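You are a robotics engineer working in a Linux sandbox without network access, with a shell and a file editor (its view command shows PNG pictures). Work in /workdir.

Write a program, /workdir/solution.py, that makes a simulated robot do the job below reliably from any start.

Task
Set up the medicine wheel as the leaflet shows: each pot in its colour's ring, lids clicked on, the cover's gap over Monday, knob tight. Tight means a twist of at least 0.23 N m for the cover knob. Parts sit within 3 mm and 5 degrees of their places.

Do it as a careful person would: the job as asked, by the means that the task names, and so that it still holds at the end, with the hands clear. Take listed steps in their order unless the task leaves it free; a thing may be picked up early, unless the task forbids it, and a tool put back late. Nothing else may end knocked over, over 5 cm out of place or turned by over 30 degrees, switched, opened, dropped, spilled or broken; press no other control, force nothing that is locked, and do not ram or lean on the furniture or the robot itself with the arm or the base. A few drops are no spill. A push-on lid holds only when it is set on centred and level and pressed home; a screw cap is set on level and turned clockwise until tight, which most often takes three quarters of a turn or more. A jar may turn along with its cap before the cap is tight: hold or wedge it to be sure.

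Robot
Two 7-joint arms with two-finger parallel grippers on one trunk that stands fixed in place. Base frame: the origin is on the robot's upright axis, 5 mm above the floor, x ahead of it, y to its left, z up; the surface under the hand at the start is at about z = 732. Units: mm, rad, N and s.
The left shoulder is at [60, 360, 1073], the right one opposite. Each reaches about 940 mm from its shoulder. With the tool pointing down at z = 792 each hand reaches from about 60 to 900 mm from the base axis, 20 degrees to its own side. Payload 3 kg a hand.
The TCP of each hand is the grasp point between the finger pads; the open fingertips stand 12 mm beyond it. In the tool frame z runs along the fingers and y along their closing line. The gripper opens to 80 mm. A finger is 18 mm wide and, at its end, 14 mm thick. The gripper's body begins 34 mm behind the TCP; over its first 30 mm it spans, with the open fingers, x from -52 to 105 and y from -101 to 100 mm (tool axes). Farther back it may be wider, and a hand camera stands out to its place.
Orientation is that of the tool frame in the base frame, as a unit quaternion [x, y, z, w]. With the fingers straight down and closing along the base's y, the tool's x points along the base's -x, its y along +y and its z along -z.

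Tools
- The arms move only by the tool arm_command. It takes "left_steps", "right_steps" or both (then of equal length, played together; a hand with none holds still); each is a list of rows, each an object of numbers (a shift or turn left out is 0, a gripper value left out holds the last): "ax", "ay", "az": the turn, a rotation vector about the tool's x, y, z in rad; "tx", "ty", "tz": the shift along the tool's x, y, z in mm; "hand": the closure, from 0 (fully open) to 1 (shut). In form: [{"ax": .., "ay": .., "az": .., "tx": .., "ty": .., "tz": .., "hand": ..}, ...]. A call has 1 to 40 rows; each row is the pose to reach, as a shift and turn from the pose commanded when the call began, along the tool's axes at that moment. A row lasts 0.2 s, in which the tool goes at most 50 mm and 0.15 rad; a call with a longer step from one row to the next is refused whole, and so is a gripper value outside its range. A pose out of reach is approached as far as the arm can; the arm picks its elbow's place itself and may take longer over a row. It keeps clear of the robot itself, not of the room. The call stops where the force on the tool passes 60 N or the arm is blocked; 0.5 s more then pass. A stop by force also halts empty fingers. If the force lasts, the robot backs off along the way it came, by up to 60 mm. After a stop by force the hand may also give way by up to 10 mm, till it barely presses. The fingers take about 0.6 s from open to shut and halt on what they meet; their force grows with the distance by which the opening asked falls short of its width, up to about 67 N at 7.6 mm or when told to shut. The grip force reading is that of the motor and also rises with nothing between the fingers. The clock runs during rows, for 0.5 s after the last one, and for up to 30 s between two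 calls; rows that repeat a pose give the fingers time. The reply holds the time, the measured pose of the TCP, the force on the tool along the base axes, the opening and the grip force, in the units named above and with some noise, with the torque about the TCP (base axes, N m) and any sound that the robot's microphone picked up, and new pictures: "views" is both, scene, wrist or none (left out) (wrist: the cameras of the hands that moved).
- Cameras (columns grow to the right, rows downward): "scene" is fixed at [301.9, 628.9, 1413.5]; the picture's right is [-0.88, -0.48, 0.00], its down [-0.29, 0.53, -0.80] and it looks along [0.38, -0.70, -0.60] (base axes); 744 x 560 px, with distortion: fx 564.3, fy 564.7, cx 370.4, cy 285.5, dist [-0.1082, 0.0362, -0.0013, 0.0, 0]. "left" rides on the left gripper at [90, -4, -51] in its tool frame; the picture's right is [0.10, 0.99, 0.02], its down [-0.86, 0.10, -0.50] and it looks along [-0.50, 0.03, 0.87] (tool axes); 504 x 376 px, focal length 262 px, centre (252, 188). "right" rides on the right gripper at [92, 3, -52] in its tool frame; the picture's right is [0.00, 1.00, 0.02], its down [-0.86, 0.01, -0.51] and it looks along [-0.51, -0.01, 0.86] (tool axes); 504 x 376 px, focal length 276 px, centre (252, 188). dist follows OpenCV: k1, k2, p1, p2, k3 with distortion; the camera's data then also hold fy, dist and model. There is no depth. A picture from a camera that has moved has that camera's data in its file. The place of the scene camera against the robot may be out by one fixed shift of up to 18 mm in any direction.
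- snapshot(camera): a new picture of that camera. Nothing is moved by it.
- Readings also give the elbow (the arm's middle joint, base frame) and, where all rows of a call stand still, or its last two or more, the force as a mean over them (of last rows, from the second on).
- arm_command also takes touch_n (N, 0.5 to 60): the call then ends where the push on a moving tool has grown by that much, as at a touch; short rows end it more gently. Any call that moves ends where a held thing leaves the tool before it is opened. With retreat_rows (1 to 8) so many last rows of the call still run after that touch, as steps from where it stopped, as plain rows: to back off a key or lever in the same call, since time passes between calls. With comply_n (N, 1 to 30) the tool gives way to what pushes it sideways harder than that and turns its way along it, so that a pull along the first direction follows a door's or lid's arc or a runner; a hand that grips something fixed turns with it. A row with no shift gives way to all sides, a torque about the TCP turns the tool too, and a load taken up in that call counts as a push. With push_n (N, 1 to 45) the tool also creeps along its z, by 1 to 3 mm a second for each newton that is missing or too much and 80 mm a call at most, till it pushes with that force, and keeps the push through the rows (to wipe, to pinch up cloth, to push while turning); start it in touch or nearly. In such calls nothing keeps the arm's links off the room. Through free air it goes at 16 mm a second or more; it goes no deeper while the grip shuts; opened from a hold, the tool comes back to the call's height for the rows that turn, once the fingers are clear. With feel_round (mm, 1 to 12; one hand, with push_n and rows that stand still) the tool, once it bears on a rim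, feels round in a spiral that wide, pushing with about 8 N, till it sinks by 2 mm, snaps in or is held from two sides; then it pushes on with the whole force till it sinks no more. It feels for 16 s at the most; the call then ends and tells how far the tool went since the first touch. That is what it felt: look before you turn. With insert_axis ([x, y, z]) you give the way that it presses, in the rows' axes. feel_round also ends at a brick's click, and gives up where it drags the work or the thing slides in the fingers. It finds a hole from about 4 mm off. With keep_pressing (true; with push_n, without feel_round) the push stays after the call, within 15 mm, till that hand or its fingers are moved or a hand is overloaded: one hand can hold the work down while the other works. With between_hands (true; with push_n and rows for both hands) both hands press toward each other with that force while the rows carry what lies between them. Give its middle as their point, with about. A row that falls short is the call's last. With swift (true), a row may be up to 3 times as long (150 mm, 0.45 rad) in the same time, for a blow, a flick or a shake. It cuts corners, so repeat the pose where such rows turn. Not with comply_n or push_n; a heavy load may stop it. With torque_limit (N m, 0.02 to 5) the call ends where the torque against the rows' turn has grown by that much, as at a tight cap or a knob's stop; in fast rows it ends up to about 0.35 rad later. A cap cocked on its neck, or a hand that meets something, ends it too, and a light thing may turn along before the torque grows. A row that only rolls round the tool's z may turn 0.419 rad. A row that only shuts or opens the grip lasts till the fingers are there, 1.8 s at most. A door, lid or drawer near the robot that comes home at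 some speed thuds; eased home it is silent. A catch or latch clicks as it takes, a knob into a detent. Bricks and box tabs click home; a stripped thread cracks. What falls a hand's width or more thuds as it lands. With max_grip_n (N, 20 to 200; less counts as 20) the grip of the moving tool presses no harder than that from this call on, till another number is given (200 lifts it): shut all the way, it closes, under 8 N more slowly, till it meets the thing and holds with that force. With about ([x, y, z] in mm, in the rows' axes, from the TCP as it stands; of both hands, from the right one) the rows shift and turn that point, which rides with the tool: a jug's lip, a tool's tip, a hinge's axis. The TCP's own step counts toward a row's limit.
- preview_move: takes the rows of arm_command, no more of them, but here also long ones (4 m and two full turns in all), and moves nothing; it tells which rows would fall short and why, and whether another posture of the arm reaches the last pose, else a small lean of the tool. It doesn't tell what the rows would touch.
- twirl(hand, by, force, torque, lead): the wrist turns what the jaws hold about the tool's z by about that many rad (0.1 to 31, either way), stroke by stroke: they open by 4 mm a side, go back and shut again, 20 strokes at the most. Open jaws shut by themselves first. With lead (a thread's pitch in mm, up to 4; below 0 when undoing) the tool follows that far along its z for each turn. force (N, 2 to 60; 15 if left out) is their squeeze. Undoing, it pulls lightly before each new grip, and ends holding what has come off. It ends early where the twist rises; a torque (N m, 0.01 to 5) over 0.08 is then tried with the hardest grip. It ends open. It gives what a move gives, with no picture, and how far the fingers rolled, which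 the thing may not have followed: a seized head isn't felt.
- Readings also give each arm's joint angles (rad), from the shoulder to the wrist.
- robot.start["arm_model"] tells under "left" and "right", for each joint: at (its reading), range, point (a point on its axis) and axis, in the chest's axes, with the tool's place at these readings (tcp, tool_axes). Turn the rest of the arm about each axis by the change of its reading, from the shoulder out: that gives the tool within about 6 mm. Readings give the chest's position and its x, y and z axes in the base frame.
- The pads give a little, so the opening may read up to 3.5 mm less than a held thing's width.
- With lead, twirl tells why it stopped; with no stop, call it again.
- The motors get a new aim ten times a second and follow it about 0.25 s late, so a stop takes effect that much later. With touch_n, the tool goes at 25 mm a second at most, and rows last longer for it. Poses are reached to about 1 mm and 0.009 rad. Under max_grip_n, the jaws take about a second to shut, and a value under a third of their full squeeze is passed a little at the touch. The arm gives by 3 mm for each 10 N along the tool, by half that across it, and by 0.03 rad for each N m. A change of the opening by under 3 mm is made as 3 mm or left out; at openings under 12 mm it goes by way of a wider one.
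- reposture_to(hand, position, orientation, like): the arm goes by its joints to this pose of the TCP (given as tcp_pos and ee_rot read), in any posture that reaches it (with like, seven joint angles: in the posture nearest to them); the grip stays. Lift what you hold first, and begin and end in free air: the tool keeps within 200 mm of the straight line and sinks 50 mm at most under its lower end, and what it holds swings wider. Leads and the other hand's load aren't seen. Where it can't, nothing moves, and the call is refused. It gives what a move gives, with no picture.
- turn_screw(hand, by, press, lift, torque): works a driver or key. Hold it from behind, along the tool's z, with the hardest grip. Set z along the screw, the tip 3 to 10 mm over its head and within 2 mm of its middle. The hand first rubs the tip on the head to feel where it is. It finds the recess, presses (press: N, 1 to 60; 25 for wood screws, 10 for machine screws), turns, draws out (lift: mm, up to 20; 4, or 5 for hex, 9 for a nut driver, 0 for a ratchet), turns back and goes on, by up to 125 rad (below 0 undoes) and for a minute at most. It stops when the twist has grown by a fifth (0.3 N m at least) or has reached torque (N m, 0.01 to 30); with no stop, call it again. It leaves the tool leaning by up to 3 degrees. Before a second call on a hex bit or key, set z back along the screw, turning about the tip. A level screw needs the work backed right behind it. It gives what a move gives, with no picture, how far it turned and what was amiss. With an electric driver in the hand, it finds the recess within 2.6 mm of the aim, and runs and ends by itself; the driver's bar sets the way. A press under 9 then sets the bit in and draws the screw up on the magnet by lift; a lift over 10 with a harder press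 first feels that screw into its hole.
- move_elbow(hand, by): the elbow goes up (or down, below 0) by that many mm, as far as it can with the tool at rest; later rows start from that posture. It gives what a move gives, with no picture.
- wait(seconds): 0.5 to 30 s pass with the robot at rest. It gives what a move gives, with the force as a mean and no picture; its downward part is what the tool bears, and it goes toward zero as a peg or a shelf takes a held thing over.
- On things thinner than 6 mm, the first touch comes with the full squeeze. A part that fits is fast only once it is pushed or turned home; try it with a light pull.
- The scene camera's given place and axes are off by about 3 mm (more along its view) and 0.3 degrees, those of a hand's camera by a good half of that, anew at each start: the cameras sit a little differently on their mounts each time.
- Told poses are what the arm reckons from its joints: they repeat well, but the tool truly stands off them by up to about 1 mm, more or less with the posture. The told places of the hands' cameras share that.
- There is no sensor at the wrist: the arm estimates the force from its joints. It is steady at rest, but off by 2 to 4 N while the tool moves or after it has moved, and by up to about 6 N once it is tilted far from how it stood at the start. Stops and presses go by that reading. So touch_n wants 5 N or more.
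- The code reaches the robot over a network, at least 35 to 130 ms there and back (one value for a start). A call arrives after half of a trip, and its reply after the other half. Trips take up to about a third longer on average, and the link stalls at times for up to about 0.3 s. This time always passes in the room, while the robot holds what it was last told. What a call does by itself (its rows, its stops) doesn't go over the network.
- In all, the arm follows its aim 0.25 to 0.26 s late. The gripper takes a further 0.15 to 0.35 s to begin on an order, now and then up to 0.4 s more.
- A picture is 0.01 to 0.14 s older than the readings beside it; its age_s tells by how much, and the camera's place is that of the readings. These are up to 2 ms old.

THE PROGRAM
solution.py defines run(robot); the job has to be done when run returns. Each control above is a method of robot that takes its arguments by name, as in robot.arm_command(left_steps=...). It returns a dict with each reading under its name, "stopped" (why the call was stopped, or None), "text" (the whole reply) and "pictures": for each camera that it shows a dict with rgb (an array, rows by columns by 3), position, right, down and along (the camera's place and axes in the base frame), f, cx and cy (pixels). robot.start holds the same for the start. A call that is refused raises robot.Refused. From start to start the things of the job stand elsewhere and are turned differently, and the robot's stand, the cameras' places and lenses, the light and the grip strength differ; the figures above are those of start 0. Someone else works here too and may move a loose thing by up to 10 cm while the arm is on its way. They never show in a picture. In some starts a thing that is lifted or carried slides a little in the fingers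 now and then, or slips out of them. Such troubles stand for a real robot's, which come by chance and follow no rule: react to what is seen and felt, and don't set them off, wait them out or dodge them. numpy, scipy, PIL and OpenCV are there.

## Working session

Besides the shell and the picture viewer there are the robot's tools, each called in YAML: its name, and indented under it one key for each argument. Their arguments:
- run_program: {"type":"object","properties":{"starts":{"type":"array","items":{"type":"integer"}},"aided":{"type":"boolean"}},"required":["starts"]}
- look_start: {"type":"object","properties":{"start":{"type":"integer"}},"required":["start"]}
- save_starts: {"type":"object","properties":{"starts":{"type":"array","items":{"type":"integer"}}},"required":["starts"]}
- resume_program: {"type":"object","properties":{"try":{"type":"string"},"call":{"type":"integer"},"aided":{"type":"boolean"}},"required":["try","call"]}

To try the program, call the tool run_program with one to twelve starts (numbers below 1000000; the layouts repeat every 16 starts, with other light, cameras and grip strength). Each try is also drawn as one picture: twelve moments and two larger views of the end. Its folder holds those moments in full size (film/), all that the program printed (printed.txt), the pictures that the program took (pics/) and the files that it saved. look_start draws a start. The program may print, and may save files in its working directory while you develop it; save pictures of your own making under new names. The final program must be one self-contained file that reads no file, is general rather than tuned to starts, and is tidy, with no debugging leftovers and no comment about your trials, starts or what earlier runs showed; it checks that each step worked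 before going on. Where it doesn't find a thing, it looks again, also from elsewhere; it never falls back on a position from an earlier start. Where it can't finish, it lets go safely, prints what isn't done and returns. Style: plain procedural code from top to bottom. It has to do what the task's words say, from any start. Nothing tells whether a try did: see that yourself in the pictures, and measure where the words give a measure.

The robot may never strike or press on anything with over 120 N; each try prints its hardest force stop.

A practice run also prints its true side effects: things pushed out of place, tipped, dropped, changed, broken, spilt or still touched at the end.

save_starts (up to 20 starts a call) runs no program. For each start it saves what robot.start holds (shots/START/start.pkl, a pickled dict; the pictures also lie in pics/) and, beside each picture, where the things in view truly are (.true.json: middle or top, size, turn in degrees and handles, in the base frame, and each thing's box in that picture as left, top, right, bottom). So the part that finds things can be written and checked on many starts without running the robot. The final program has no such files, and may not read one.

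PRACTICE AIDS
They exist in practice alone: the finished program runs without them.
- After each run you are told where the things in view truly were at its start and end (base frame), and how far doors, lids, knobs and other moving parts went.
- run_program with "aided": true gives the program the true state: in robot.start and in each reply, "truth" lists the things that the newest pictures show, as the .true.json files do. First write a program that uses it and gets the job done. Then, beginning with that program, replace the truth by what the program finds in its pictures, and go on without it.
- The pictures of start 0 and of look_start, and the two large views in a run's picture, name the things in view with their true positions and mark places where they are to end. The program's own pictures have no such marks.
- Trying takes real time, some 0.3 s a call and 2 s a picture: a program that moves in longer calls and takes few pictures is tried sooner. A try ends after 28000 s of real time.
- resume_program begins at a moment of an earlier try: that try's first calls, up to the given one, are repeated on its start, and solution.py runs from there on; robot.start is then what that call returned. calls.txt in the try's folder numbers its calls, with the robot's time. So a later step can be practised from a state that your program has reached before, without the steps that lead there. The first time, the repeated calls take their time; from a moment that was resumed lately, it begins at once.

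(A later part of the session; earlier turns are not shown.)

View /workdir/v/m.png

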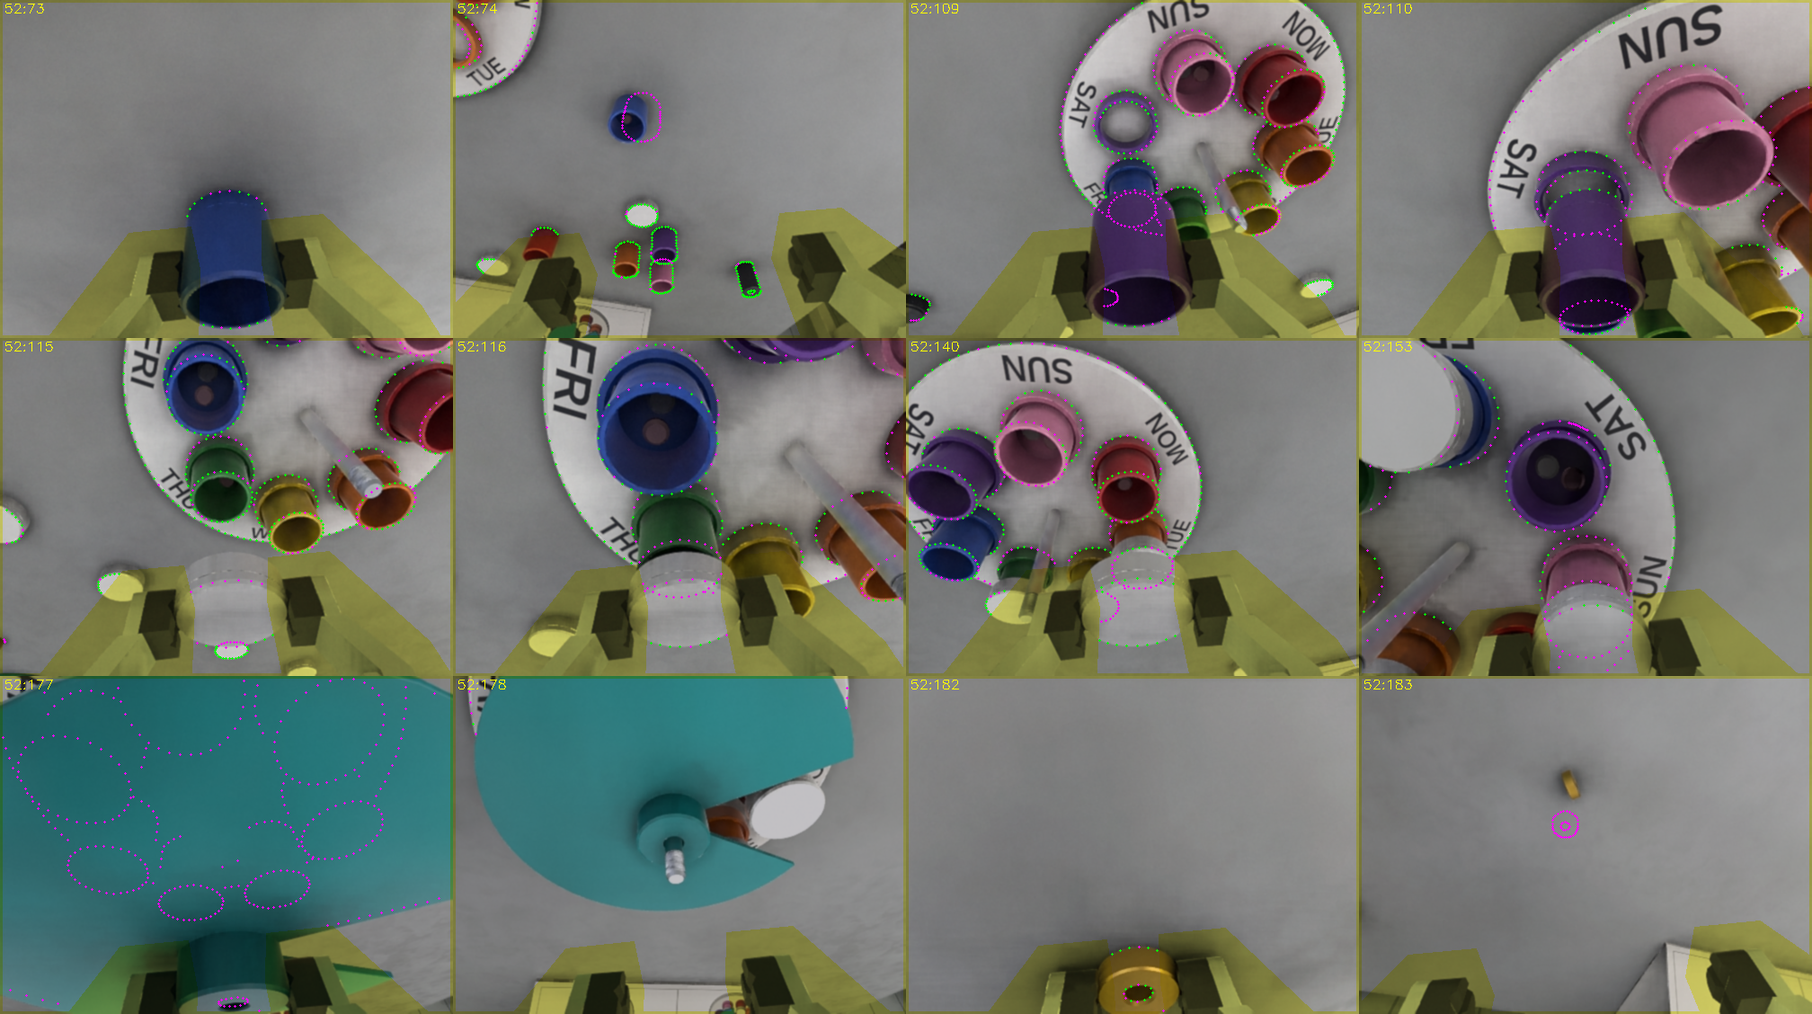

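```bash
cd /workdir; ls dev dev/src runs; cat dev/build.sh; cat dev/src/a_head.py dev/src/b_vision.py
```

```text
dev:
build.sh
c1.py
c2.py
data.py
e1.py
e2.py
e3.py
e4.py
e5.py
e6.py
ed.py
g1.py
k1.py
lib.py
lib0.py
mont.py
p1.py
src
t1.py
t2.py
t3.py
t4.py
t5.py
t6.py
t7.py
t8.py
t9.py
vis0.py
vs.py

dev/src:
a_head.py
b_vision.py
c_plan.py
d_motion.py
e_job.py
z_debug.py

runs:
002_start13
003_start13
004_start13
005_start13
006_start13
007_start13
008_start16
008_start17
008_start18
008_start19
008_start20
008_start21
008_start22
008_start23
009_start24
009_start25
009_start26
009_start27
009_start28
009_start29
009_start30
009_start31
010_start32
010_start33
010_start34
010_start35
010_start36
010_start37
010_start38
010_start39
010_start40
010_start41
010_start42
010_start44
011_start52
011_start57
011_start58
#!/bin/bash
# build.sh      -> debug build;  build.sh final -> without trace lines
cd /workdir/dev/src
if [ "$1" = final ]; then cat [a-y]_*.py | grep -v '^ *trace(' > /workdir/solution.py; else cat [a-z]_*.py > /workdir/solution.py; fi
python3 -m py_compile /workdir/solution.py && wc -l /workdir/solution.py
"""Set up the medicine wheel: pots, lids, sleeve, cover, washer and knob, in the leaflet's order.

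Lengths are in mm and angles in degrees, in the robot's base frame unless said otherwise.
"""
import itertools

import cv2
import numpy as np
from scipy import ndimage
from scipy.optimize import least_squares, linear_sum_assignment
from scipy.spatial.transform import Rotation

# The rings run clockwise from Monday, which is red.
DAYS = ['red', 'orange', 'yellow', 'green', 'blue', 'purple', 'pink']
HUE = dict(red=358, orange=23, yellow=48, green=126, blue=225, purple=268, pink=334, cover=181, washer=43)

# The kit's proportions as (radius, height). Its scale in width and in height is measured on the spot.
SHAPE = dict(wheel=(104.4, 13.3), ring=(21.2, 23.8), post=(4.0, 90.6), lid=(19.7, 11.3), sleeve=(13.5, 41.0),
             cover=(84.3, 3.0), hub=(16.7, 17.0), washer=(12.5, 7.6), knob=(17.7, 18.0),
             **{day: (16.7, 34.0) for day in DAYS})
RING_CIRCLE = 61.6
HALF_GAP = 25.3
# Height of a part's foot over the table where it first meets its seat, and where it comes to rest.
SEAT = dict(lid=(47.3, 41.5), sleeve=(90.6, 13.3), cover=(90.6, 54.3), washer=(90.6, 71.3), knob=(90.6, 86.6),
            **{day: (23.8, 13.3) for day in DAYS})
# Height of the fingertips over the foot of a part that they hold.
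TIPS = dict(lid=2.0, sleeve=28.0, cover=5.5, washer=1.2, knob=2.0, **{day: 17.0 for day in DAYS})

SIDE = dict(left=1, right=-1)
TILTS = (0, 8, -8, 16, -16, 24, -24, 32, -32)
RISKY = 20.0
STATIONS = [(450, -145, 0), (580, -260, 0), (610, -30, 0), (580, 200, 0), (450, 85, 0), (320, 200, -8), (310, -30, -8),
            (320, -260, -8)]
UP = np.array([0.0, 0.0, 1.0])
LIGHT = np.full(3, 1 / 3)

# What is known so far of the robot and of the things on the table.
world = {}


# ---------------------------------------------------------------- geometry

def heading(angle):
    """Level unit vectors at these angles from the x axis."""
    angle = np.radians(angle)
    return np.stack([np.cos(angle), np.sin(angle), 0 * angle], -1)


def bearing(vector):
    return np.degrees(np.arctan2(vector[1], vector[0]))


def wrapped(angle):
    return (angle + 180) % 360 - 180


def apart(a, b):
    """Level distance between points."""
    return np.linalg.norm((np.asarray(a) - b)[..., :2], axis=-1)


def rotation(yaw, pitch=0.0):
    return Rotation.from_euler('ZY', [yaw, pitch], degrees=True).as_matrix()


def size(kind):
    """Radius and height of a part of this kit."""
    return SHAPE[kind] * world['scale']


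def ring_offsets():
    return RING_CIRCLE * heading(-np.arange(7) * 360 / 7)


# ---------------------------------------------------------------- pictures

def make_view(picture, hand, tcp, tool, gap):
    """A hand camera's picture, balanced so that the table's grey is 100, with the fingers masked out."""
    rgb = cv2.GaussianBlur(picture['rgb'].astype(np.float32), (0, 0), 0.7)
    coarse = cv2.blur(rgb, (5, 5))[::4, ::4].reshape(-1, 3) + 1
    tint = np.log(coarse[:, [0, 2]] / coarse[:, [1]])
    counts = ndimage.gaussian_filter(np.histogram2d(*tint.T, bins=50, range=[[-0.25, 0.25]] * 2)[0], 1)
    off_grey = np.linalg.norm(tint + 0.245 - np.array(np.unravel_index(counts.argmax(), counts.shape)) / 100, axis=1)
    grey = coarse[off_grey < off_grey.min() + 0.04]
    rgb *= 100 / np.median(grey) * grey.mean() / grey.mean(0)
    u, _, v = np.linalg.svd([picture['right'], picture['down'], picture['along']])
    view = dict(hand=hand, tcp=tcp, tool=tool, rgb=rgb, hsv=cv2.cvtColor(rgb, cv2.COLOR_RGB2HSV), axes=u @ v,
                eye=np.array(picture['position'], float), f=picture['f'],
                centre=np.array([picture['cx'], picture['cy']]) - 0.5, free=np.zeros(rgb.shape[:2], np.uint8))
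    view['free'][3:-3, 3:-3] = 1
    for side in (1, -1):
        finger = [(x, side * (gap / 2 + y), z) for x in (-13, 13)
                  for y, z in ((-4, 16), (18, 16), (32, -18), (32, -45), (-4, -45))]
        mask_out(view, tcp + np.array(finger) @ tool.T)
    return view


def camera(view, mount=None):
    """Place and axes of a view's camera, corrected for how it sits on its bracket."""
    mount = world['mount'][view['hand']] if mount is None else mount
    twist = Rotation.from_rotvec(view['tool'] @ mount[3:], degrees=True).as_matrix()
    return view['eye'] + view['tool'] @ mount[:3], view['axes'] @ twist.T


def project(view, points, mount=None):
    eye, axes = camera(view, mount)
    local = (points - eye) @ axes.T
    return local[..., :2] / np.maximum(local[..., 2:], 1) * view['f'] + view['centre']


def on_level(view, pixel, z):
    """Where the ray through a pixel meets the level z."""
    eye, axes = camera(view)
    ray = np.append((pixel - view['centre']) / view['f'], 1) @ axes
    return eye + ray * (z - eye[2]) / min(ray[2], -0.05)


def sample(image, pixels):
    """Values of an image at a two-dimensional array of pixels, 0 outside it."""
    return cv2.remap(image, pixels.astype(np.float32), None, cv2.INTER_LINEAR)


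def mask_out(view, points):
    cv2.fillConvexPoly(view['free'], cv2.convexHull(project(view, points).astype(np.int32)), 0)


def blobs(view, kind):
    """Centre and area of each patch that has the colour of this kind of part."""
    hue, saturation, value = cv2.split(view['hsv'])
    if kind in HUE:
        masks = [(abs(wrapped(hue - HUE[kind])) < width) & (saturation > 0.2) for width in (12, 22)]
    elif kind == 'lid':
        masks = [(value > level) & (saturation < 0.2) for level in (85, 100, 118, 140, 165)]
    else:
        masks = [(value < level) & (saturation < 0.4) for level in (36, 44, 54, 66, 80)]
    found = []
    for mask in masks:
        _, _, stats, centres = cv2.connectedComponentsWithStats(mask * view['free'])
        found += [(centre, area) for centre, (_, _, width, height, area) in zip(centres[1:], stats[1:])
                  if area > max(40, 0.25 * width * height)]
    return found


# ---------------------------------------------------------------- fitting outlines to pictures
# An outline has a row of nine numbers for each point: its place, the edge's direction there, and the
# colour that grows toward the edge's left.

def tint(kind):
    if kind not in HUE:
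        return LIGHT if kind == 'lid' else -LIGHT
    return np.cos(np.radians(HUE[kind] - np.array([0, 120, 240]))) * 0.82


def edge(points, directions, colour):
    return np.hstack(np.broadcast_arrays(points, directions, colour))


def arc(radius, z, colour, first=0.0, last=360.0, count=32, at=0.0):
    angles = first + (last - first) * (np.arange(count) + 0.5) / count
    return edge(at + radius * heading(angles) + z * UP, heading(angles + 90), colour)


def line(start, end, colour, count):
    return edge(np.linspace(start, end, count + 2)[1:-1], (end - start) / np.linalg.norm(end - start), colour)


def silhouette(eye, radius, bottom, top, colour, at=0.0):
    """Outline of an upright cylinder seen from the eye."""
    near = bearing(eye - at)
    half = np.degrees(np.arccos(radius / max(apart(eye, at), 1.02 * radius)))
    left, right = at + radius * heading(near - half), at + radius * heading(near + half)
    count = int((top - bottom) / 5)
    return np.vstack([arc(radius, top, colour, near + half, near + 360 - half, 18, at),
                      arc(radius, bottom, colour, near - half, near + half, 12, at),
                      line(left + top * UP, left + bottom * UP, colour, count),
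                      line(right + bottom * UP, right + top * UP, colour, count)])


def wheel_outline(eye):
    """Outline of the plate, its rings and the parts on it, less the edges that those parts hide."""
    seated = [part for part in world['parts'] if part['seated']]
    edges, blocks = [arc(SHAPE['wheel'][0], 11.6, LIGHT, count=120)], []
    for day, at in zip(DAYS, ring_offsets()):
        here = [part['kind'] for part in seated if part['day'] == day]
        edges.append(silhouette(eye, SHAPE['ring'][0], 14.2, SHAPE['ring'][1], tint(day), at))
        if day in here:
            edges.append(arc(19.7, 51.3, LIGHT, at=at) if 'lid' in here else arc(16.7, 47.3, tint(day), at=at))
            blocks.append((at, 20.5, 51.0) if 'lid' in here else (at, 18.0, 47.0))
        else:
            edges.append(arc(17.45, 22.6, -tint(day), bearing(eye - at) - 70, bearing(eye - at) + 70, 12, at))
    blocks += [(0.0, SHAPE[part['kind']][0] + 1, 55.0) for part in seated if part['kind'] in ('sleeve', 'cover')]
    edges = np.vstack(edges)
    for at, radius, top in blocks:
        ray = eye - edges[:, :3]
        nearest = ((at - edges[:, :3]) * ray)[:, :2].sum(1) / apart(ray, 0) ** 2
        share = np.minimum(np.maximum(nearest, 0), (top - edges[:, 2]) / ray[:, 2])
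        edges[(share >= 0) & (apart(edges[:, :3] + share[:, None] * ray, at) < radius), 6:] = 0
    return edges


def outline(kind, eye):
    """Outline of a part of nominal size in its own frame. The cover's gap and Monday lie along x."""
    (radius, height), colour = SHAPE[kind], tint(kind)
    if kind == 'wheel':
        return wheel_outline(eye)
    if kind == 'lid':
        return arc(radius, height - 0.3, colour)
    if kind == 'cover':
        return np.vstack([arc(radius, height / 2, colour, HALF_GAP, 360 - HALF_GAP, 60),
                          line(30 * heading(HALF_GAP) + UP * 1.5, radius * heading(HALF_GAP) + UP * 1.5, colour, 16),
                          line(radius * heading(-HALF_GAP) + UP * 1.5, 30 * heading(-HALF_GAP) + UP * 1.5, colour, 16),
                          arc(4.4, SHAPE['hub'][1] - 0.5, -LIGHT, count=16)])
    edges = silhouette(eye, radius, 1.5 if kind in DAYS else 0.5, 13.0 if kind == 'knob' else height, colour)
    if kind in ('sleeve', 'washer'):
        return np.vstack([edges, arc(4.4, height - 0.5, -LIGHT, count=12)])
    return edges


def drawn(view, kind, place, turn, mount=None, width=None):
    """A part's outline in a view: pixels, inward normals and colours."""
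    frame = turn * (world['scale'][[0, 0, 1]] if width is None else [width, width, world['scale'][1]])
    edges = outline(kind, np.linalg.solve(frame, camera(view, mount)[0] - place))
    points = place + edges[:, :3] @ frame.T
    pixels, ahead = project(view, np.stack([points, points + 0.05 * edges[:, 3:6] @ frame.T]), mount)
    normals = (ahead - pixels)[:, ::-1] * [1, -1]
    return pixels, normals / (np.linalg.norm(normals, axis=1, keepdims=True) + 1e-9), edges[:, 6:]


def edge_offsets(view, pixels, normals, colours, reach):
    """For each outline point: how far off the picture's edge lies, whether there is one, whether it is in view."""
    steps = np.arange(-reach - 2.5, reach + 2.6, 0.5)
    profile = (sample(view['rgb'], pixels[:, None] + normals[:, None] * steps[:, None]) * colours[:, None]).sum(2)
    slope = 2 * ndimage.gaussian_filter1d(profile, 1.0, order=1)[:, 3:-3]
    steps = steps[3:-3]
    best = 1 + np.argmax((slope * np.exp(-0.3 * (steps / reach) ** 2))[:, 1:-1], axis=1)
    before, peak, after = (slope[np.arange(len(best)), best + k] for k in (-1, 0, 1))
    offsets = steps[best] + np.clip(0.25 * (after - before) / (abs(2 * peak - before - after) + 1e-6), -0.5, 0.5)
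    shown = (sample(view['free'], pixels[None])[0] > 0) & colours.any(1)
    return offsets, shown & (peak > 2) & (peak >= np.maximum(before, after)), shown


def fit(views, draw, start, spread, reaches):
    """Adjust the numbers in start, each known to about its spread, till draw(numbers, view) lies on the edges."""
    numbers, pull = np.array(start, float), np.diag(1 / np.square(spread))
    for reach in reaches:
        slopes, misses = [], []
        for view in views:
            pixels, normals, colours = draw(numbers, view)
            offsets, found, _ = edge_offsets(view, pixels, normals, colours, reach)
            nudged = [draw(numbers + nudge, view)[0] for nudge in np.eye(len(numbers)) / 1000]
            slopes.append(1000 * ((nudged - pixels) * normals).sum(2).T[found])
            misses.append(offsets[found])
        slopes, misses, change = np.vstack(slopes), np.concatenate(misses), 0 * numbers
        for width in (2.0, 1.0, 0.6, 0.4, 0.4):
            weighted = slopes.T / (1 + ((misses - slopes @ change) / (width * reach)) ** 2) ** 2
            change = np.linalg.solve(weighted @ slopes + pull, weighted @ misses + pull @ (start - numbers))
        numbers += change
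    return numbers


def support(view, kind, place, turn, least=0.6):
    """The share of a part's outline that the picture bears out; NaN where too little of it is in view."""
    pixels, normals, colours = drawn(view, kind, place, turn)
    slack = 1.0 + 0.5 * view['f'] / np.linalg.norm(place - view['eye'])
    offsets, found, shown = edge_offsets(view, pixels, normals, colours, 2 * slack)
    return (found & (abs(offsets) < slack)).sum() / shown.sum() if shown.mean() > least else np.nan


def fit_part(views, kind, place, yaw, reaches, rise=0.01):
    """Place and yaw of a part that stands near the given ones; its height is known to about rise."""
    numbers = fit(views, lambda n, view: drawn(view, kind, n[:3], rotation(n[3])), [*place, yaw],
                  [20, 20, rise, 20], reaches)
    return numbers[:3], numbers[3]


# ---------------------------------------------------------------- finding things

def ring_pattern(view, z):
    """Pixels of the rings, by their number, where a view shows at least five in the wheel's pattern."""
    spots = [(k, centre, complex(*on_level(view, centre, z)[:2])) for k, day in enumerate(DAYS)
             for centre, _ in blobs(view, day)]
    ring, places = np.array([s[0] for s in spots]), np.array([s[2] for s in spots])
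    unit = np.exp(-2j * np.pi * ring / 7)
    best, best_score = {}, 0
    for i, j in itertools.combinations(range(len(spots)), 2):
        arm = (places[i] - places[j]) / (unit[i] - unit[j]) if ring[i] != ring[j] else 0
        if 0.7 < abs(arm) / RING_CIRCLE < 1.4:
            miss = abs(places - places[i] - arm * (unit - unit[i])) / abs(arm)
            match = {ring[n]: n for n in sorted(np.flatnonzero(miss < 0.12), key=lambda n: -miss[n])}
            score = sum(1 - 4 * miss[n] for n in match.values())
            if len(match) >= 5 and score > best_score:
                best, best_score = {k: spots[n][1] for k, n in match.items()}, score
    return best


def find_wheel(views):
    """Triangulate the rings, which gives the wheel's place and width and the table's height."""
    def misses(numbers, sightings):
        rings = numbers[:3] + numbers[4] * ring_offsets() @ rotation(numbers[3]).T + 19 * UP
        return np.concatenate([(project(view, rings[list(seen)]) - list(seen.values())).ravel()
                               for view, seen in sightings])

    sightings = [(view, seen) for view in views if (seen := ring_pattern(view, world['table'] + 19))]
    best = []
    for pair in itertools.combinations(sightings, 2):
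        view, seen = pair[0]
        rings = np.array([on_level(view, pixel, world['table']) for pixel in seen.values()])
        start = [*rings.mean(0), bearing(rings[0] - rings.mean(0)) + list(seen)[0] * 360 / 7, 1]
        numbers = least_squares(misses, start, args=[pair]).x
        agreeing = [s for s in sightings if abs(misses(numbers, [s])).mean() < 2.5]
        if apart(view['eye'], pair[1][0]['eye']) > 100 and 0.75 < numbers[4] < 1.3 and len(agreeing) > max(len(best), 1):
            best, wheel = agreeing, least_squares(misses, numbers, args=[agreeing], loss='soft_l1').x
    if best:
        wheel = fit([view for view, _ in best], lambda n, view: drawn(view, 'wheel', n[:3], rotation(n[3]), width=n[4]),
                    wheel, [10, 10, 10, 10, 0.1], (4, 3, 2))
        world.update(wheel=wheel[:3], monday=wheel[3], table=wheel[2], scale=np.array([wheel[4], 1.0]))
    return bool(best)


def search_wheel(view):
    """Rough place and turn of the wheel near where it last stood, from its plate's rim and its rings' colours."""
    def shade(points):
        pixels = project(view, points)
        return np.where(sample(view['free'], pixels)[..., None] > 0, sample(view['rgb'], pixels), np.nan)

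    places = world['wheel'] + np.mgrid[-130:131:3, -130:131:3, 0:1].reshape(3, -1).T
    inside, outside = (shade(places[:, None] + (size('wheel')[0] + off) * heading(np.arange(0, 360, 5.0)) + 12 * UP)
                       for off in (-3, 3))
    place = places[np.nansum(np.clip(inside.min(2) - outside.min(2), -25, 25), 1).argmax()]
    turns, circle = np.arange(0, 360, 2.0), 19 * heading(np.arange(0, 360, 15.0)) + 21 * UP
    match = sum(np.nansum(shade(place + world['scale'][0] * (RING_CIRCLE * heading(turns - k * 360 / 7)[:, None] + circle))
                          @ tint(day), 1) for k, day in enumerate(DAYS))
    return place, turns[match.argmax()]


def track_wheel(view):
    """Bring the wheel's place up to date from a close view. Returns whether the view shows it."""
    place, turn = world['wheel'], world['monday']
    for reaches in ((5, 3, 2, 1.5), (12, 8, 5, 3, 2, 1.5)):
        place, turn = fit_part([view], 'wheel', np.append(place[:2], world['table']), turn, reaches, 0.2)
        share = support(view, 'wheel', place, rotation(turn), 0.1)
        trace('wheel', place, turn, share)
        if share > 0.62:
            world.update(wheel=place, monday=turn)
            return True
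        place, turn = search_wheel(view)
    return False


def gap_bearing(view, place):
    """The direction in which a cover at this place shows least of its colour."""
    angles = np.arange(0, 360, 3.0)
    pixels = project(view, place + size('cover')[0] * np.array([0.55, 0.7, 0.85])[:, None, None] * heading(angles))
    colour = sample(view['rgb'], pixels) @ tint('cover')
    shown = sample(view['free'], pixels) > 0
    colour = np.where(shown, colour > 0.4 * np.percentile(colour, 90), 0.6).mean(0)
    return angles[ndimage.gaussian_filter1d(colour, 5, mode='wrap').argmin()]


def hue_at(view, kind, place):
    """Hue and saturation of a part's rim."""
    radius, height = size(kind)
    pixels = project(view, place + 0.8 * radius * heading(np.arange(0, 360, 10.0)) + 0.85 * height * UP)
    colour = np.median(sample(view['rgb'], pixels[None]), axis=1, keepdims=True)
    return cv2.cvtColor(colour, cv2.COLOR_RGB2HSV)[0, 0, :2]


def sight(views, kind):
    """All that could be an upright part of this kind on the table, the likeliest first."""
    radius, height = size(kind)
    rim = radius * heading(np.arange(0, 360, 20.0))
    body = np.vstack([rim + height * UP, rim + height * UP * (kind == 'lid')])
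    guesses = []
    for view in views:
        for centre, area in blobs(view, kind):
            place = on_level(view, centre, world['table'] + body[:, 2].mean()) - body.mean(0)
            filled = area / (1 + cv2.contourArea(cv2.convexHull(project(view, place + body).astype(np.float32))))
            if 0.5 < filled < 1.6 and size('wheel')[0] < apart(place, world['wheel']) < 900:
                guesses.append((abs(filled - 1), place, gap_bearing(view, place) if kind == 'cover' else 0.0))
    tried, found = [], []
    for _, place, yaw in sorted(guesses, key=lambda guess: guess[0]):
        if any(apart(place, other) < 0.4 * min(radius, 20) for other in tried):
            continue
        tried.append(place)
        showing = [view for view in views if support(view, kind, place, rotation(yaw)) >= 0]
        showing = sorted(showing, key=lambda view: np.linalg.norm(view['eye'] - place))[:4]
        if showing:
            reach = max(4, 0.25 * radius * showing[0]['f'] / np.linalg.norm(showing[0]['eye'] - place))
            place, yaw = fit_part(showing, kind, place, yaw, np.geomspace(reach, 3, 4 if kind == 'cover' else 2))
            places = [fit_part([view], kind, place, yaw, (3, 2))[0] for view in showing]
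            shares = np.nan_to_num([support(view, kind, own, rotation(yaw), 0.4) * (apart(own, place) < 7)
                                    for view, own in zip(showing, places)])
            hue, saturation = hue_at(showing[shares.argmax()], kind, places[shares.argmax()])
            if (saturation > 0.2 and abs(wrapped(hue - HUE[kind])) < 20) if kind in HUE else saturation < 0.25:
                score = np.sort(shares)[-3:].sum() / min(3, max(len(shares), min(2, len(views))))
                found.append(dict(kind=kind, place=place, yaw=yaw, hue=hue, score=score, views=showing,
                                  seated=False, day=None))
    return sorted((part for part in found if part['score'] > 0.62), key=lambda part: -part['score'])


def find_parts(views):
    """Find all parts that are not yet on the wheel. Returns the kinds of those that are missing."""
    parts = world['parts'] = [part for part in world['parts'] if part['seated']]
    wanted = DAYS + ['lid'] * 7 + ['sleeve', 'cover', 'washer', 'knob']
    for part in parts:
        wanted.remove(part['kind'])
    things = []
    for thing in sorted((thing for kind in set(wanted) for thing in sight(views, kind)), key=lambda t: -t['score']):
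        if all(apart(thing['place'], other['place']) > 20 for other in things):
            things.append(thing)
    doubt = np.full((len(wanted), len(things)), 9.0)
    for (i, kind), (j, thing) in itertools.product(enumerate(wanted), enumerate(things)):
        if kind in DAYS and thing['kind'] in DAYS and abs(wrapped(thing['hue'] - HUE[kind])) < 20:
            doubt[i, j] = 1 - thing['score'] + (wrapped(thing['hue'] - HUE[kind]) / 40) ** 2
        elif kind == thing['kind']:
            doubt[i, j] = 1 - thing['score']
    chosen = {i: j for i, j in zip(*linear_sum_assignment(doubt)) if doubt[i, j] < 9}
    parts += [dict(things[j], kind=wanted[i]) for i, j in chosen.items()]
    return [kind for i, kind in enumerate(wanted) if i not in chosen]


def track_part(view, part):
    """Bring a loose part's place up to date from a close view. Returns whether the view shows it."""
    kind, others = part['kind'], [other for other in world['parts'] if other is not part and not other['seated']]
    place, yaw = fit_part([view], kind, np.append(part['place'][:2], world['table']), part['yaw'], (9, 6, 3, 2, 1.5))
    share = support(view, kind, place, rotation(yaw), 0.3)
    trace('part', kind, place, yaw, share)
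    if not share > 0.6:
        things = [thing for thing in sight([view], kind) if apart(thing['place'], part['place']) < 200
                  and all(apart(thing['place'], other['place']) > 20 for other in others)]
        if not things:
            return False
        place, yaw = things[0]['place'], things[0]['yaw']
    part.update(place=place, yaw=yaw)
    return True


def solid_points(view, *beside):
    """Points on the edges that a view shows, ranged by matching them in views from a little to its sides."""
    def detail(shot):
        grey = np.log(shot['rgb'].min(2) + 20)
        return grey - cv2.GaussianBlur(grey, (0, 0), 3)

    eye, axes = camera(view)
    picture, others = detail(view), [detail(other) for other in beside]
    pixels = np.indices(picture.shape[::-1]).T
    rays = np.dstack([(pixels - view['centre']) / view['f'], np.ones(picture.shape)]) @ axes
    corners = [0, 0, -1, -1], [0, -1, 0, -1]
    nearness = np.arange(1 / 1800, 1 / 100, 1 / (60 * view['f']))
    costs = np.zeros((len(nearness), *picture.shape), np.float32)
    for cost, near in zip(costs, nearness):
        for other, image in zip(beside, others):
            warp = cv2.getPerspectiveTransform(np.float32(project(other, eye + rays[corners] / near)),
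                                               np.float32(pixels[corners]))
            image = cv2.warpPerspective(image * other['free'], warp, picture.shape[::-1])
            cost += cv2.blur((picture - image) ** 2 + 1e-5, (9, 9)) / cv2.blur(picture ** 2 + image ** 2 + 1e-5, (9, 9))
    best = 1 + costs[1:-1].argmin(0)
    before, least, after = (np.take_along_axis(costs, best[None] + k, 0)[0] for k in (-1, 0, 1))
    costs[abs(np.arange(len(nearness))[:, None, None] - best) < 4] = 2
    level = best + 0.5 * (before - after) / (before + after - 2 * least + 1e-6)
    sure = (least < 0.3) & (costs.min(0) > 2 * least + 0.15) & (cv2.erode(view['free'], np.ones((9, 9))) > 0)
    sure &= cv2.morphologyEx(best.astype(np.uint8), cv2.MORPH_GRADIENT, np.ones((3, 3))) < 3
    _, patch, stats, _ = cv2.connectedComponentsWithStats(sure.astype(np.uint8))
    sure &= (stats[patch, cv2.CC_STAT_AREA] > 120) & (abs(picture) > 0.02)
    return eye + rays[sure] / np.interp(level[sure], np.arange(len(nearness)), nearness)[:, None]


def map_obstacles(points):
    """Upright columns (x, y, top, radius), with a margin, that stand for everything but the kit."""
    points = points[(points[:, 2] > world['table'] + 20) & (points[:, 0] > 180) & (apart(points, 0) < 1300)]
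    for kind, place in [('wheel', world['wheel'])] + [(part['kind'], part['place']) for part in world['parts']]:
        top = size(dict(wheel='post', cover='hub').get(kind, kind))[1]
        points = points[(apart(points, place) > size(kind)[0] + 28) | (points[:, 2] > world['table'] + top + 30)]
    points = points[np.argsort(-points[:, 2])]
    _, cell, counts = np.unique(points[:, :2] // 10, axis=0, return_inverse=True, return_counts=True)
    fifth_highest = (np.cumsum(counts) - counts + 4)[counts > 10]
    tops = points[np.argsort(cell.ravel(), kind='stable')[fifth_highest]]
    height = tops[:, 2] - world['table']
    world['obstacles'] = np.column_stack([tops[:, :2], tops[:, 2] + 0.05 * height, 2 + 0.08 * height])
```

```bash
cd /workdir; cat dev/src/c_plan.py dev/src/d_motion.py
```

```text
# ---------------------------------------------------------------- planning
# A pose is x, y, z, yaw and tilt. At yaw 0 the camera is on the robot's side of the hand. The tilt is about
# the fingers' closing line, so they can hold an upright part at any tilt.

def tool_axes(pose):
    return rotation(pose[3], 180 - pose[4])


def at_height(pose, z):
    return np.array([pose[0], pose[1], z, pose[3], pose[4]])


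def shoulder(hand):
    return np.array([60.0, 360.0 * SIDE[hand], 1073.0])


def tip_drop(tilt):
    """How far the lowest corner of the fingertips lies under the TCP."""
    return 12.1 * np.cos(np.radians(tilt)) + 9 * abs(np.sin(np.radians(tilt)))


def grip_width(kind):
    return 2 * size('hub' if kind == 'cover' else kind)[0]


def seat_place(day, height):
    """A point over a day's ring or, for no day, on the post's axis, at this nominal height."""
    offset = ring_offsets()[DAYS.index(day)] if day else np.zeros(3)
    return world['wheel'] + rotation(world['monday']) @ (offset + height * UP) * world['scale'][[0, 0, 1]]


def columns():
    """All that stands on the table, as upright columns (x, y, top, radius)."""
    things = [('wheel', world['wheel']), ('post', world['wheel'])] + [('ring', seat_place(day, 0)) for day in DAYS]
    for part in world['parts']:
        place = seat_place(part['day'], SEAT[part['kind']][1]) if part['seated'] else part['place']
        if not any(world[hand]['load'] is part for hand in SIDE):
            things += [(part['kind'], place)] + [('hub', place)] * (part['kind'] == 'cover')
    return np.vstack([[[*(place + size(kind)[1] * UP), size(kind)[0]] for kind, place in things], world['obstacles']])


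def arm_points(hand, poses):
    """Wrist and elbow for each pose."""
    tilt = np.radians(poses[:, 4:])
    along = np.sin(tilt) * heading(poses[:, 3]) - np.cos(tilt) * UP
    back = shoulder(hand) - poses[:, :3]
    back -= (back * along).sum(1, keepdims=True) * along
    wrist = poses[:, :3] - 207 * along + 88 * back / np.linalg.norm(back, axis=1, keepdims=True)
    out = wrist - shoulder(hand)
    span = np.linalg.norm(out, axis=1, keepdims=True)
    rise = np.arcsin(out[:, 2:] / span) + np.arccos(np.clip((span ** 2 + 327 ** 2 - 393 ** 2) / (654 * span), -1, 1))
    return wrist, shoulder(hand) + 327 * (np.cos(rise) * heading(bearing(out.T)) + np.sin(rise) * UP)


def clearance(hand, poses, opening, things, load=()):
    """For poses of one tilt: the least distance of hand, forearm and load (radius, depth) from the columns."""
    half = opening / 2
    boxes = [(-9, 9, half, half + 14, 2, 12), (-9, 9, half, half + 15, -8, 2), (-10.5, 10.5, half, half + 21, -20, -8),
             (-10.5, 10.5, half, half + 27, -34, -20), (-19, 19, 0, 102, -60, -34), (-32, 32, 0, 104, -100, -60),
             (32, 70, 0, 25, -100, -55), (70, 115, 0, 35, -90, -36), (-85, 85, 0, 55, -140, -100),
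             (-62, 62, 0, 62, -220, -140)]
    things = things[apart(things[:, None, :3], poses[:, :3]).min(1) - things[:, 3] < np.where(
        things[:, 2] > poses[:, 2].min() + 100, 600, 190)]
    dx, dy, top = (things[:, :3] - poses[:, None, :3]).transpose(2, 0, 1)
    cos, sin, _ = heading(poses[:, 3:4]).transpose(2, 0, 1)
    ahead, aside = dx * cos + dy * sin, abs(dy * cos - dx * sin)
    least, gaps = np.full(len(poses), 50.0), []
    for x0, x1, y0, y1, z0, z1 in boxes:
        corners = np.array(list(itertools.product((x0, x1), (y0, y1), (z0, z1)))) @ rotation(0, 180 - poses[0, 4]).T
        low, high = corners.min(0), corners.max(0)
        level = np.hypot(ahead - np.clip(ahead, low[0], high[0]), aside - np.clip(aside, y0, y1))
        gaps.append(np.maximum(level - things[:, 3], low[2] - top))
        if z1 < 0:
            least = np.minimum(least, poses[:, 2] + low[2] - world['table'])
    wrist, elbow = arm_points(hand, poses)
    discs = [(wrist + share * (elbow - wrist), 105, 60) for share in (0, 0.25, 0.5, 0.75)]
    for centre, radius, depth in discs + ([(poses[:, :3], *load)] if load else []):
        level = apart(things[:, :3], centre[:, None]) - radius
        gaps.append(np.maximum(level - things[:, 3], centre[:, 2:] - depth - things[:, 2]))
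    return np.minimum(least, np.min(gaps, axis=(0, 2), initial=50))


def stances(hand, tips, tilt, opening, yaws=np.arange(0, 360, 4.0)):
    """Poses with the fingertips at this point, one for each yaw, and what each costs in risk and awkwardness."""
    outward = bearing(tips - shoulder(hand))
    twist = wrapped(SIDE[hand] * (yaws - outward) + 50) - 50
    poses = np.array([[*(tips + tip_drop(tilt) * UP), outward + SIDE[hand] * turn, tilt] for turn in twist])
    span = np.linalg.norm(arm_points(hand, poses)[0] - shoulder(hand), axis=1)
    within = (span > 245) & (span < 706) & (twist > -192) & (twist < 86)
    costs = np.full(len(poses), np.inf)
    if within.any():
        things = columns()
        room = clearance(hand, poses[within], opening, things[apart(things[:, :3], tips) > 8])
        costs[within] = 10 * np.exp(-room / 2) + np.exp(-room / 15)
    return poses, costs + 0.2 * (twist / 90) ** 2 + abs(tilt) / 10 + np.exp((span - 706) / 8)


def best_stance(hand, tips, opening, tilts=TILTS):
    options = [stances(hand, tips, tilt, opening) for tilt in tilts]
    poses, costs = np.vstack([poses for poses, _ in options]), np.concatenate([costs for _, costs in options])
    costs += abs(poses[:, 3:] - world[hand]['pose'][3:]).sum(1) / 100
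    return poses[costs.argmin()], costs.min()


def ways_to_hold(kind, foot, spare, turn=0.0):
    """For each hand and tilt, the stances round a part that stands at foot, with the fingers this much too wide."""
    tips = foot + TIPS[kind] * world['scale'][1] * UP
    return {(hand, tilt): stances(hand, tips, tilt, grip_width(kind) + spare, turn + np.arange(0, 360, 4.0))
            for hand in SIDE for tilt in TILTS}


def best_transfer(part, takes, puts, keep_turn):
    """The cheapest pair of stances for taking a part and putting it down, with one hand at one tilt."""
    plans = []
    for (hand, tilt), (take_poses, take_costs) in takes.items():
        put_poses, put_costs = puts[hand, tilt]
        costs = take_costs[:, None] + put_costs + abs(take_poses[:, 3:4] - put_poses[:, 3]) / 300
        costs += 8 * keep_turn * (1 - np.eye(len(costs))) + 0.5 * (hand != world['busy'])
        i, j = np.unravel_index(costs.argmin(), costs.shape)
        plans.append(dict(part=part, hand=hand, take=take_poses[i], put=put_poses[j], cost=costs[i, j],
                          urgency=min(put_costs[j], 99) - min(take_costs[i], 99) + (hand == world['busy'])))
    return min(plans, key=lambda plan: plan['cost'])


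def free_spot(radius, near):
    """A bare place among the parts' first places with room for this radius, by preference close to near."""
    spots = np.mgrid[330:900:15, -600:600:15, 0:1].reshape(3, -1).T + world['table'] * UP
    spots = spots[[cv2.pointPolygonTest(world['area'], tuple(spot[:2]), False) > 0 for spot in spots]]
    things = columns()
    room = (apart(things[:, :3], spots[:, None]) - things[:, 3] - 0.5 * (things[:, 2] - world['table'])).min(1)
    return spots[np.argmax(10 * np.minimum(room, radius + 30) - apart(spots, near))]


def plan_next(parts):
    """Choose the part to fit next, its day, the hand and the stances. Seats that are getting cramped come first.

    Where no hand can do the whole way, the plan has a spot within easy reach of both to leave the part on.
    """
    kind = parts[0]['kind']
    lidded = [part['day'] for part in world['parts'] if part['kind'] == 'lid' and part['seated']]
    days = [day for day in DAYS if day not in lidded] if kind == 'lid' else \
        [part['kind'] if kind in DAYS else None for part in parts]
    takes = [(part, ways_to_hold(kind, part['place'], 8, part['yaw'])) for part in parts]
    plans = []
    for day in days:
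        puts = ways_to_hold(kind, seat_place(day, SEAT[kind][1]), 5, world['monday'])
        plans.append(min((dict(best_transfer(part, ways, puts, kind == 'cover'), day=day) for part, ways in takes
                          if part['kind'] == day or kind not in DAYS), key=lambda plan: plan['cost']))
    if safe := [plan for plan in plans if plan['cost'] < RISKY]:
        return max(safe, key=lambda plan: plan['urgency'])
    direct = min(plans, key=lambda plan: plan['cost'])
    spot = free_spot(size(kind)[0], np.array([520, 0, 0]))
    ways = next(ways for part, ways in takes if part is direct['part'])
    relay = dict(best_transfer(direct['part'], ways, ways_to_hold(kind, spot, 8), False), spot=spot)
    plan = relay if relay['cost'] < direct['cost'] / 2 and not direct['part'].get('relayed') else direct
    if plan['cost'] > 5 * RISKY:
        raise RuntimeError(f'no hand can get at the {label(plan["part"])} safely')
    return plan


# ---------------------------------------------------------------- moving the arms

def reading(hand, name):
    return np.array(world['reply'][f'{hand}_{name}'], float)


def measured(hand):
    return reading(hand, 'tcp_pos'), Rotation.from_quat(reading(hand, 'ee_rot')).as_matrix()


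def command(**arguments):
    reply = world['reply'] = world['robot'].arm_command(**arguments)
    world['heard'] += ' '.join(line for line in reply['text'].splitlines() if line.startswith('heard'))
    return reply['stopped']


def follow_reading(hand, share):
    """Rows count from the pose that the arm is told to hold: correct the record of it by a share of the reading."""
    arm, (tcp, tool) = world[hand], measured(hand)
    origin, axes = arm['pose'][:3], tool_axes(arm['pose'])
    twist = Rotation.from_rotvec(share * Rotation.from_matrix(axes.T @ tool).as_rotvec())
    arm['aim'] = origin + share * (tcp - origin), axes @ twist.as_matrix()
    if share == 1:
        yaw = arm['pose'][3] + wrapped(bearing(tool[:, 1]) - 90 - arm['pose'][3])
        arm['pose'] = np.array([*tcp, yaw, np.degrees(np.arcsin(tool[:, 2] @ heading(yaw)))])


def in_steps(start, waypoints, step, turn):
    poses = [start]
    for goal in waypoints:
        way = goal - poses[-1]
        count = int(max(np.linalg.norm(way[:3]) / step, np.linalg.norm(way[3:]) / turn)) + 1
        poses += list(np.linspace(poses[-1], goal, count + 1)[1:])
    return poses


def rows(hand, poses):
    origin, axes = world[hand]['aim']
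    numbers = [[*(pose[:3] - origin) @ axes, *Rotation.from_matrix(axes.T @ tool_axes(pose)).as_rotvec(),
                1 - world[hand]['opening'] / 80] for pose in poses]
    return [dict(zip(('tx', 'ty', 'tz', 'ax', 'ay', 'az', 'hand'), map(float, row))) for row in numbers]


def move_hands(routes, step=42.0, turn=7.5, contact=False, **options):
    """Lead each hand through its waypoints. Returns why the move was stopped, or None."""
    paths = {hand: in_steps(world[hand]['pose'], route, step, turn) for hand, route in routes.items()}
    length = max(map(len, paths.values()))
    for first in range(0, length - 1, 40):
        legs = {hand: (path + path[-1:] * (length - len(path)))[first:first + 41] for hand, path in paths.items()}
        stopped = command(**{f'{hand}_steps': rows(hand, leg[1:]) for hand, leg in legs.items()}, **options)
        for hand, leg in legs.items():
            tcp, tool = measured(hand)
            passed = np.array(in_steps(leg[0], leg[1:], 0.2, 0.1) if stopped else leg[-1:])
            miss = np.linalg.norm(passed[:, :3] - tcp, axis=1) + abs(wrapped(bearing(tool[:, 1]) - 90 - passed[:, 3]))
            world[hand]['pose'] = passed[miss.argmin()]
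            follow_reading(hand, 0 if contact else 1 if stopped else 0.4 if miss.min() < 8 else 0.9)
        if stopped:
            return stopped
    return None


def move(hand, *waypoints, **options):
    return move_hands({hand: waypoints}, **options)


def lower(hand, z, step=2.0, force=7):
    """Go straight down to z or till the hand is borne. Returns the TCP's height."""
    move(hand, at_height(world[hand]['pose'], z), step=step, contact=True, touch_n=force)
    return reading(hand, 'tcp_pos')[2]


def grip(hand, opening, force=30):
    world[hand]['opening'] = float(np.clip(opening, 0, 80))
    command(**{f'{hand}_steps': [dict(hand=1 - world[hand]['opening'] / 80)]}, max_grip_n=force)
    return reading(hand, 'finger_gap')


def look(hand):
    picture = world['robot'].snapshot(camera=hand)['pictures'][hand]
    return make_view(picture, hand, *measured(hand), reading(hand, 'finger_gap'))


def load_extent(hand):
    """Radius of what the hand holds and how far it hangs under the TCP."""
    part = world[hand]['load']
    return (size(part['kind'])[0] + 3, np.linalg.norm(part['hold'][:3])) if part else (10, 15)


def cruising_height(hand):
    """The height at which the hand and its load pass over the wheel and all parts, wherever they stand."""
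    return world['table'] + size('post')[1] + 14 + load_extent(hand)[1]


def travel(hand, goal):
    """Go up, across at the lowest level that is clear, and down to the goal. Returns whether the hand got there."""
    start, things = world[hand]['pose'], columns()
    path = np.array(in_steps(start, [goal], 25, 12))
    for level in np.arange(cruising_height(hand), world['high'] + 30, 30):
        first, last = at_height(start, max(level, start[2])), at_height(goal, max(level, goal[2]))
        path[:, 2] = np.linspace(first[2], last[2], len(path))
        if all(clearance(hand, pose[None], world[hand]['opening'], things, load_extent(hand))[0] > 4 for pose in path):
            break
    return not move(hand, first, last, goal)


def park(hand):
    rest = np.array([330, 480 * SIDE[hand], world['high'], 0, 0])
    if np.linalg.norm(world[hand]['pose'] - rest) > 10:
        travel(hand, rest)


def engage(hand):
    """Leave the table to this hand."""
    park('left' if hand == 'right' else 'right')
    world.update(busy=hand, table=world[hand].get('table', world['table']))
```

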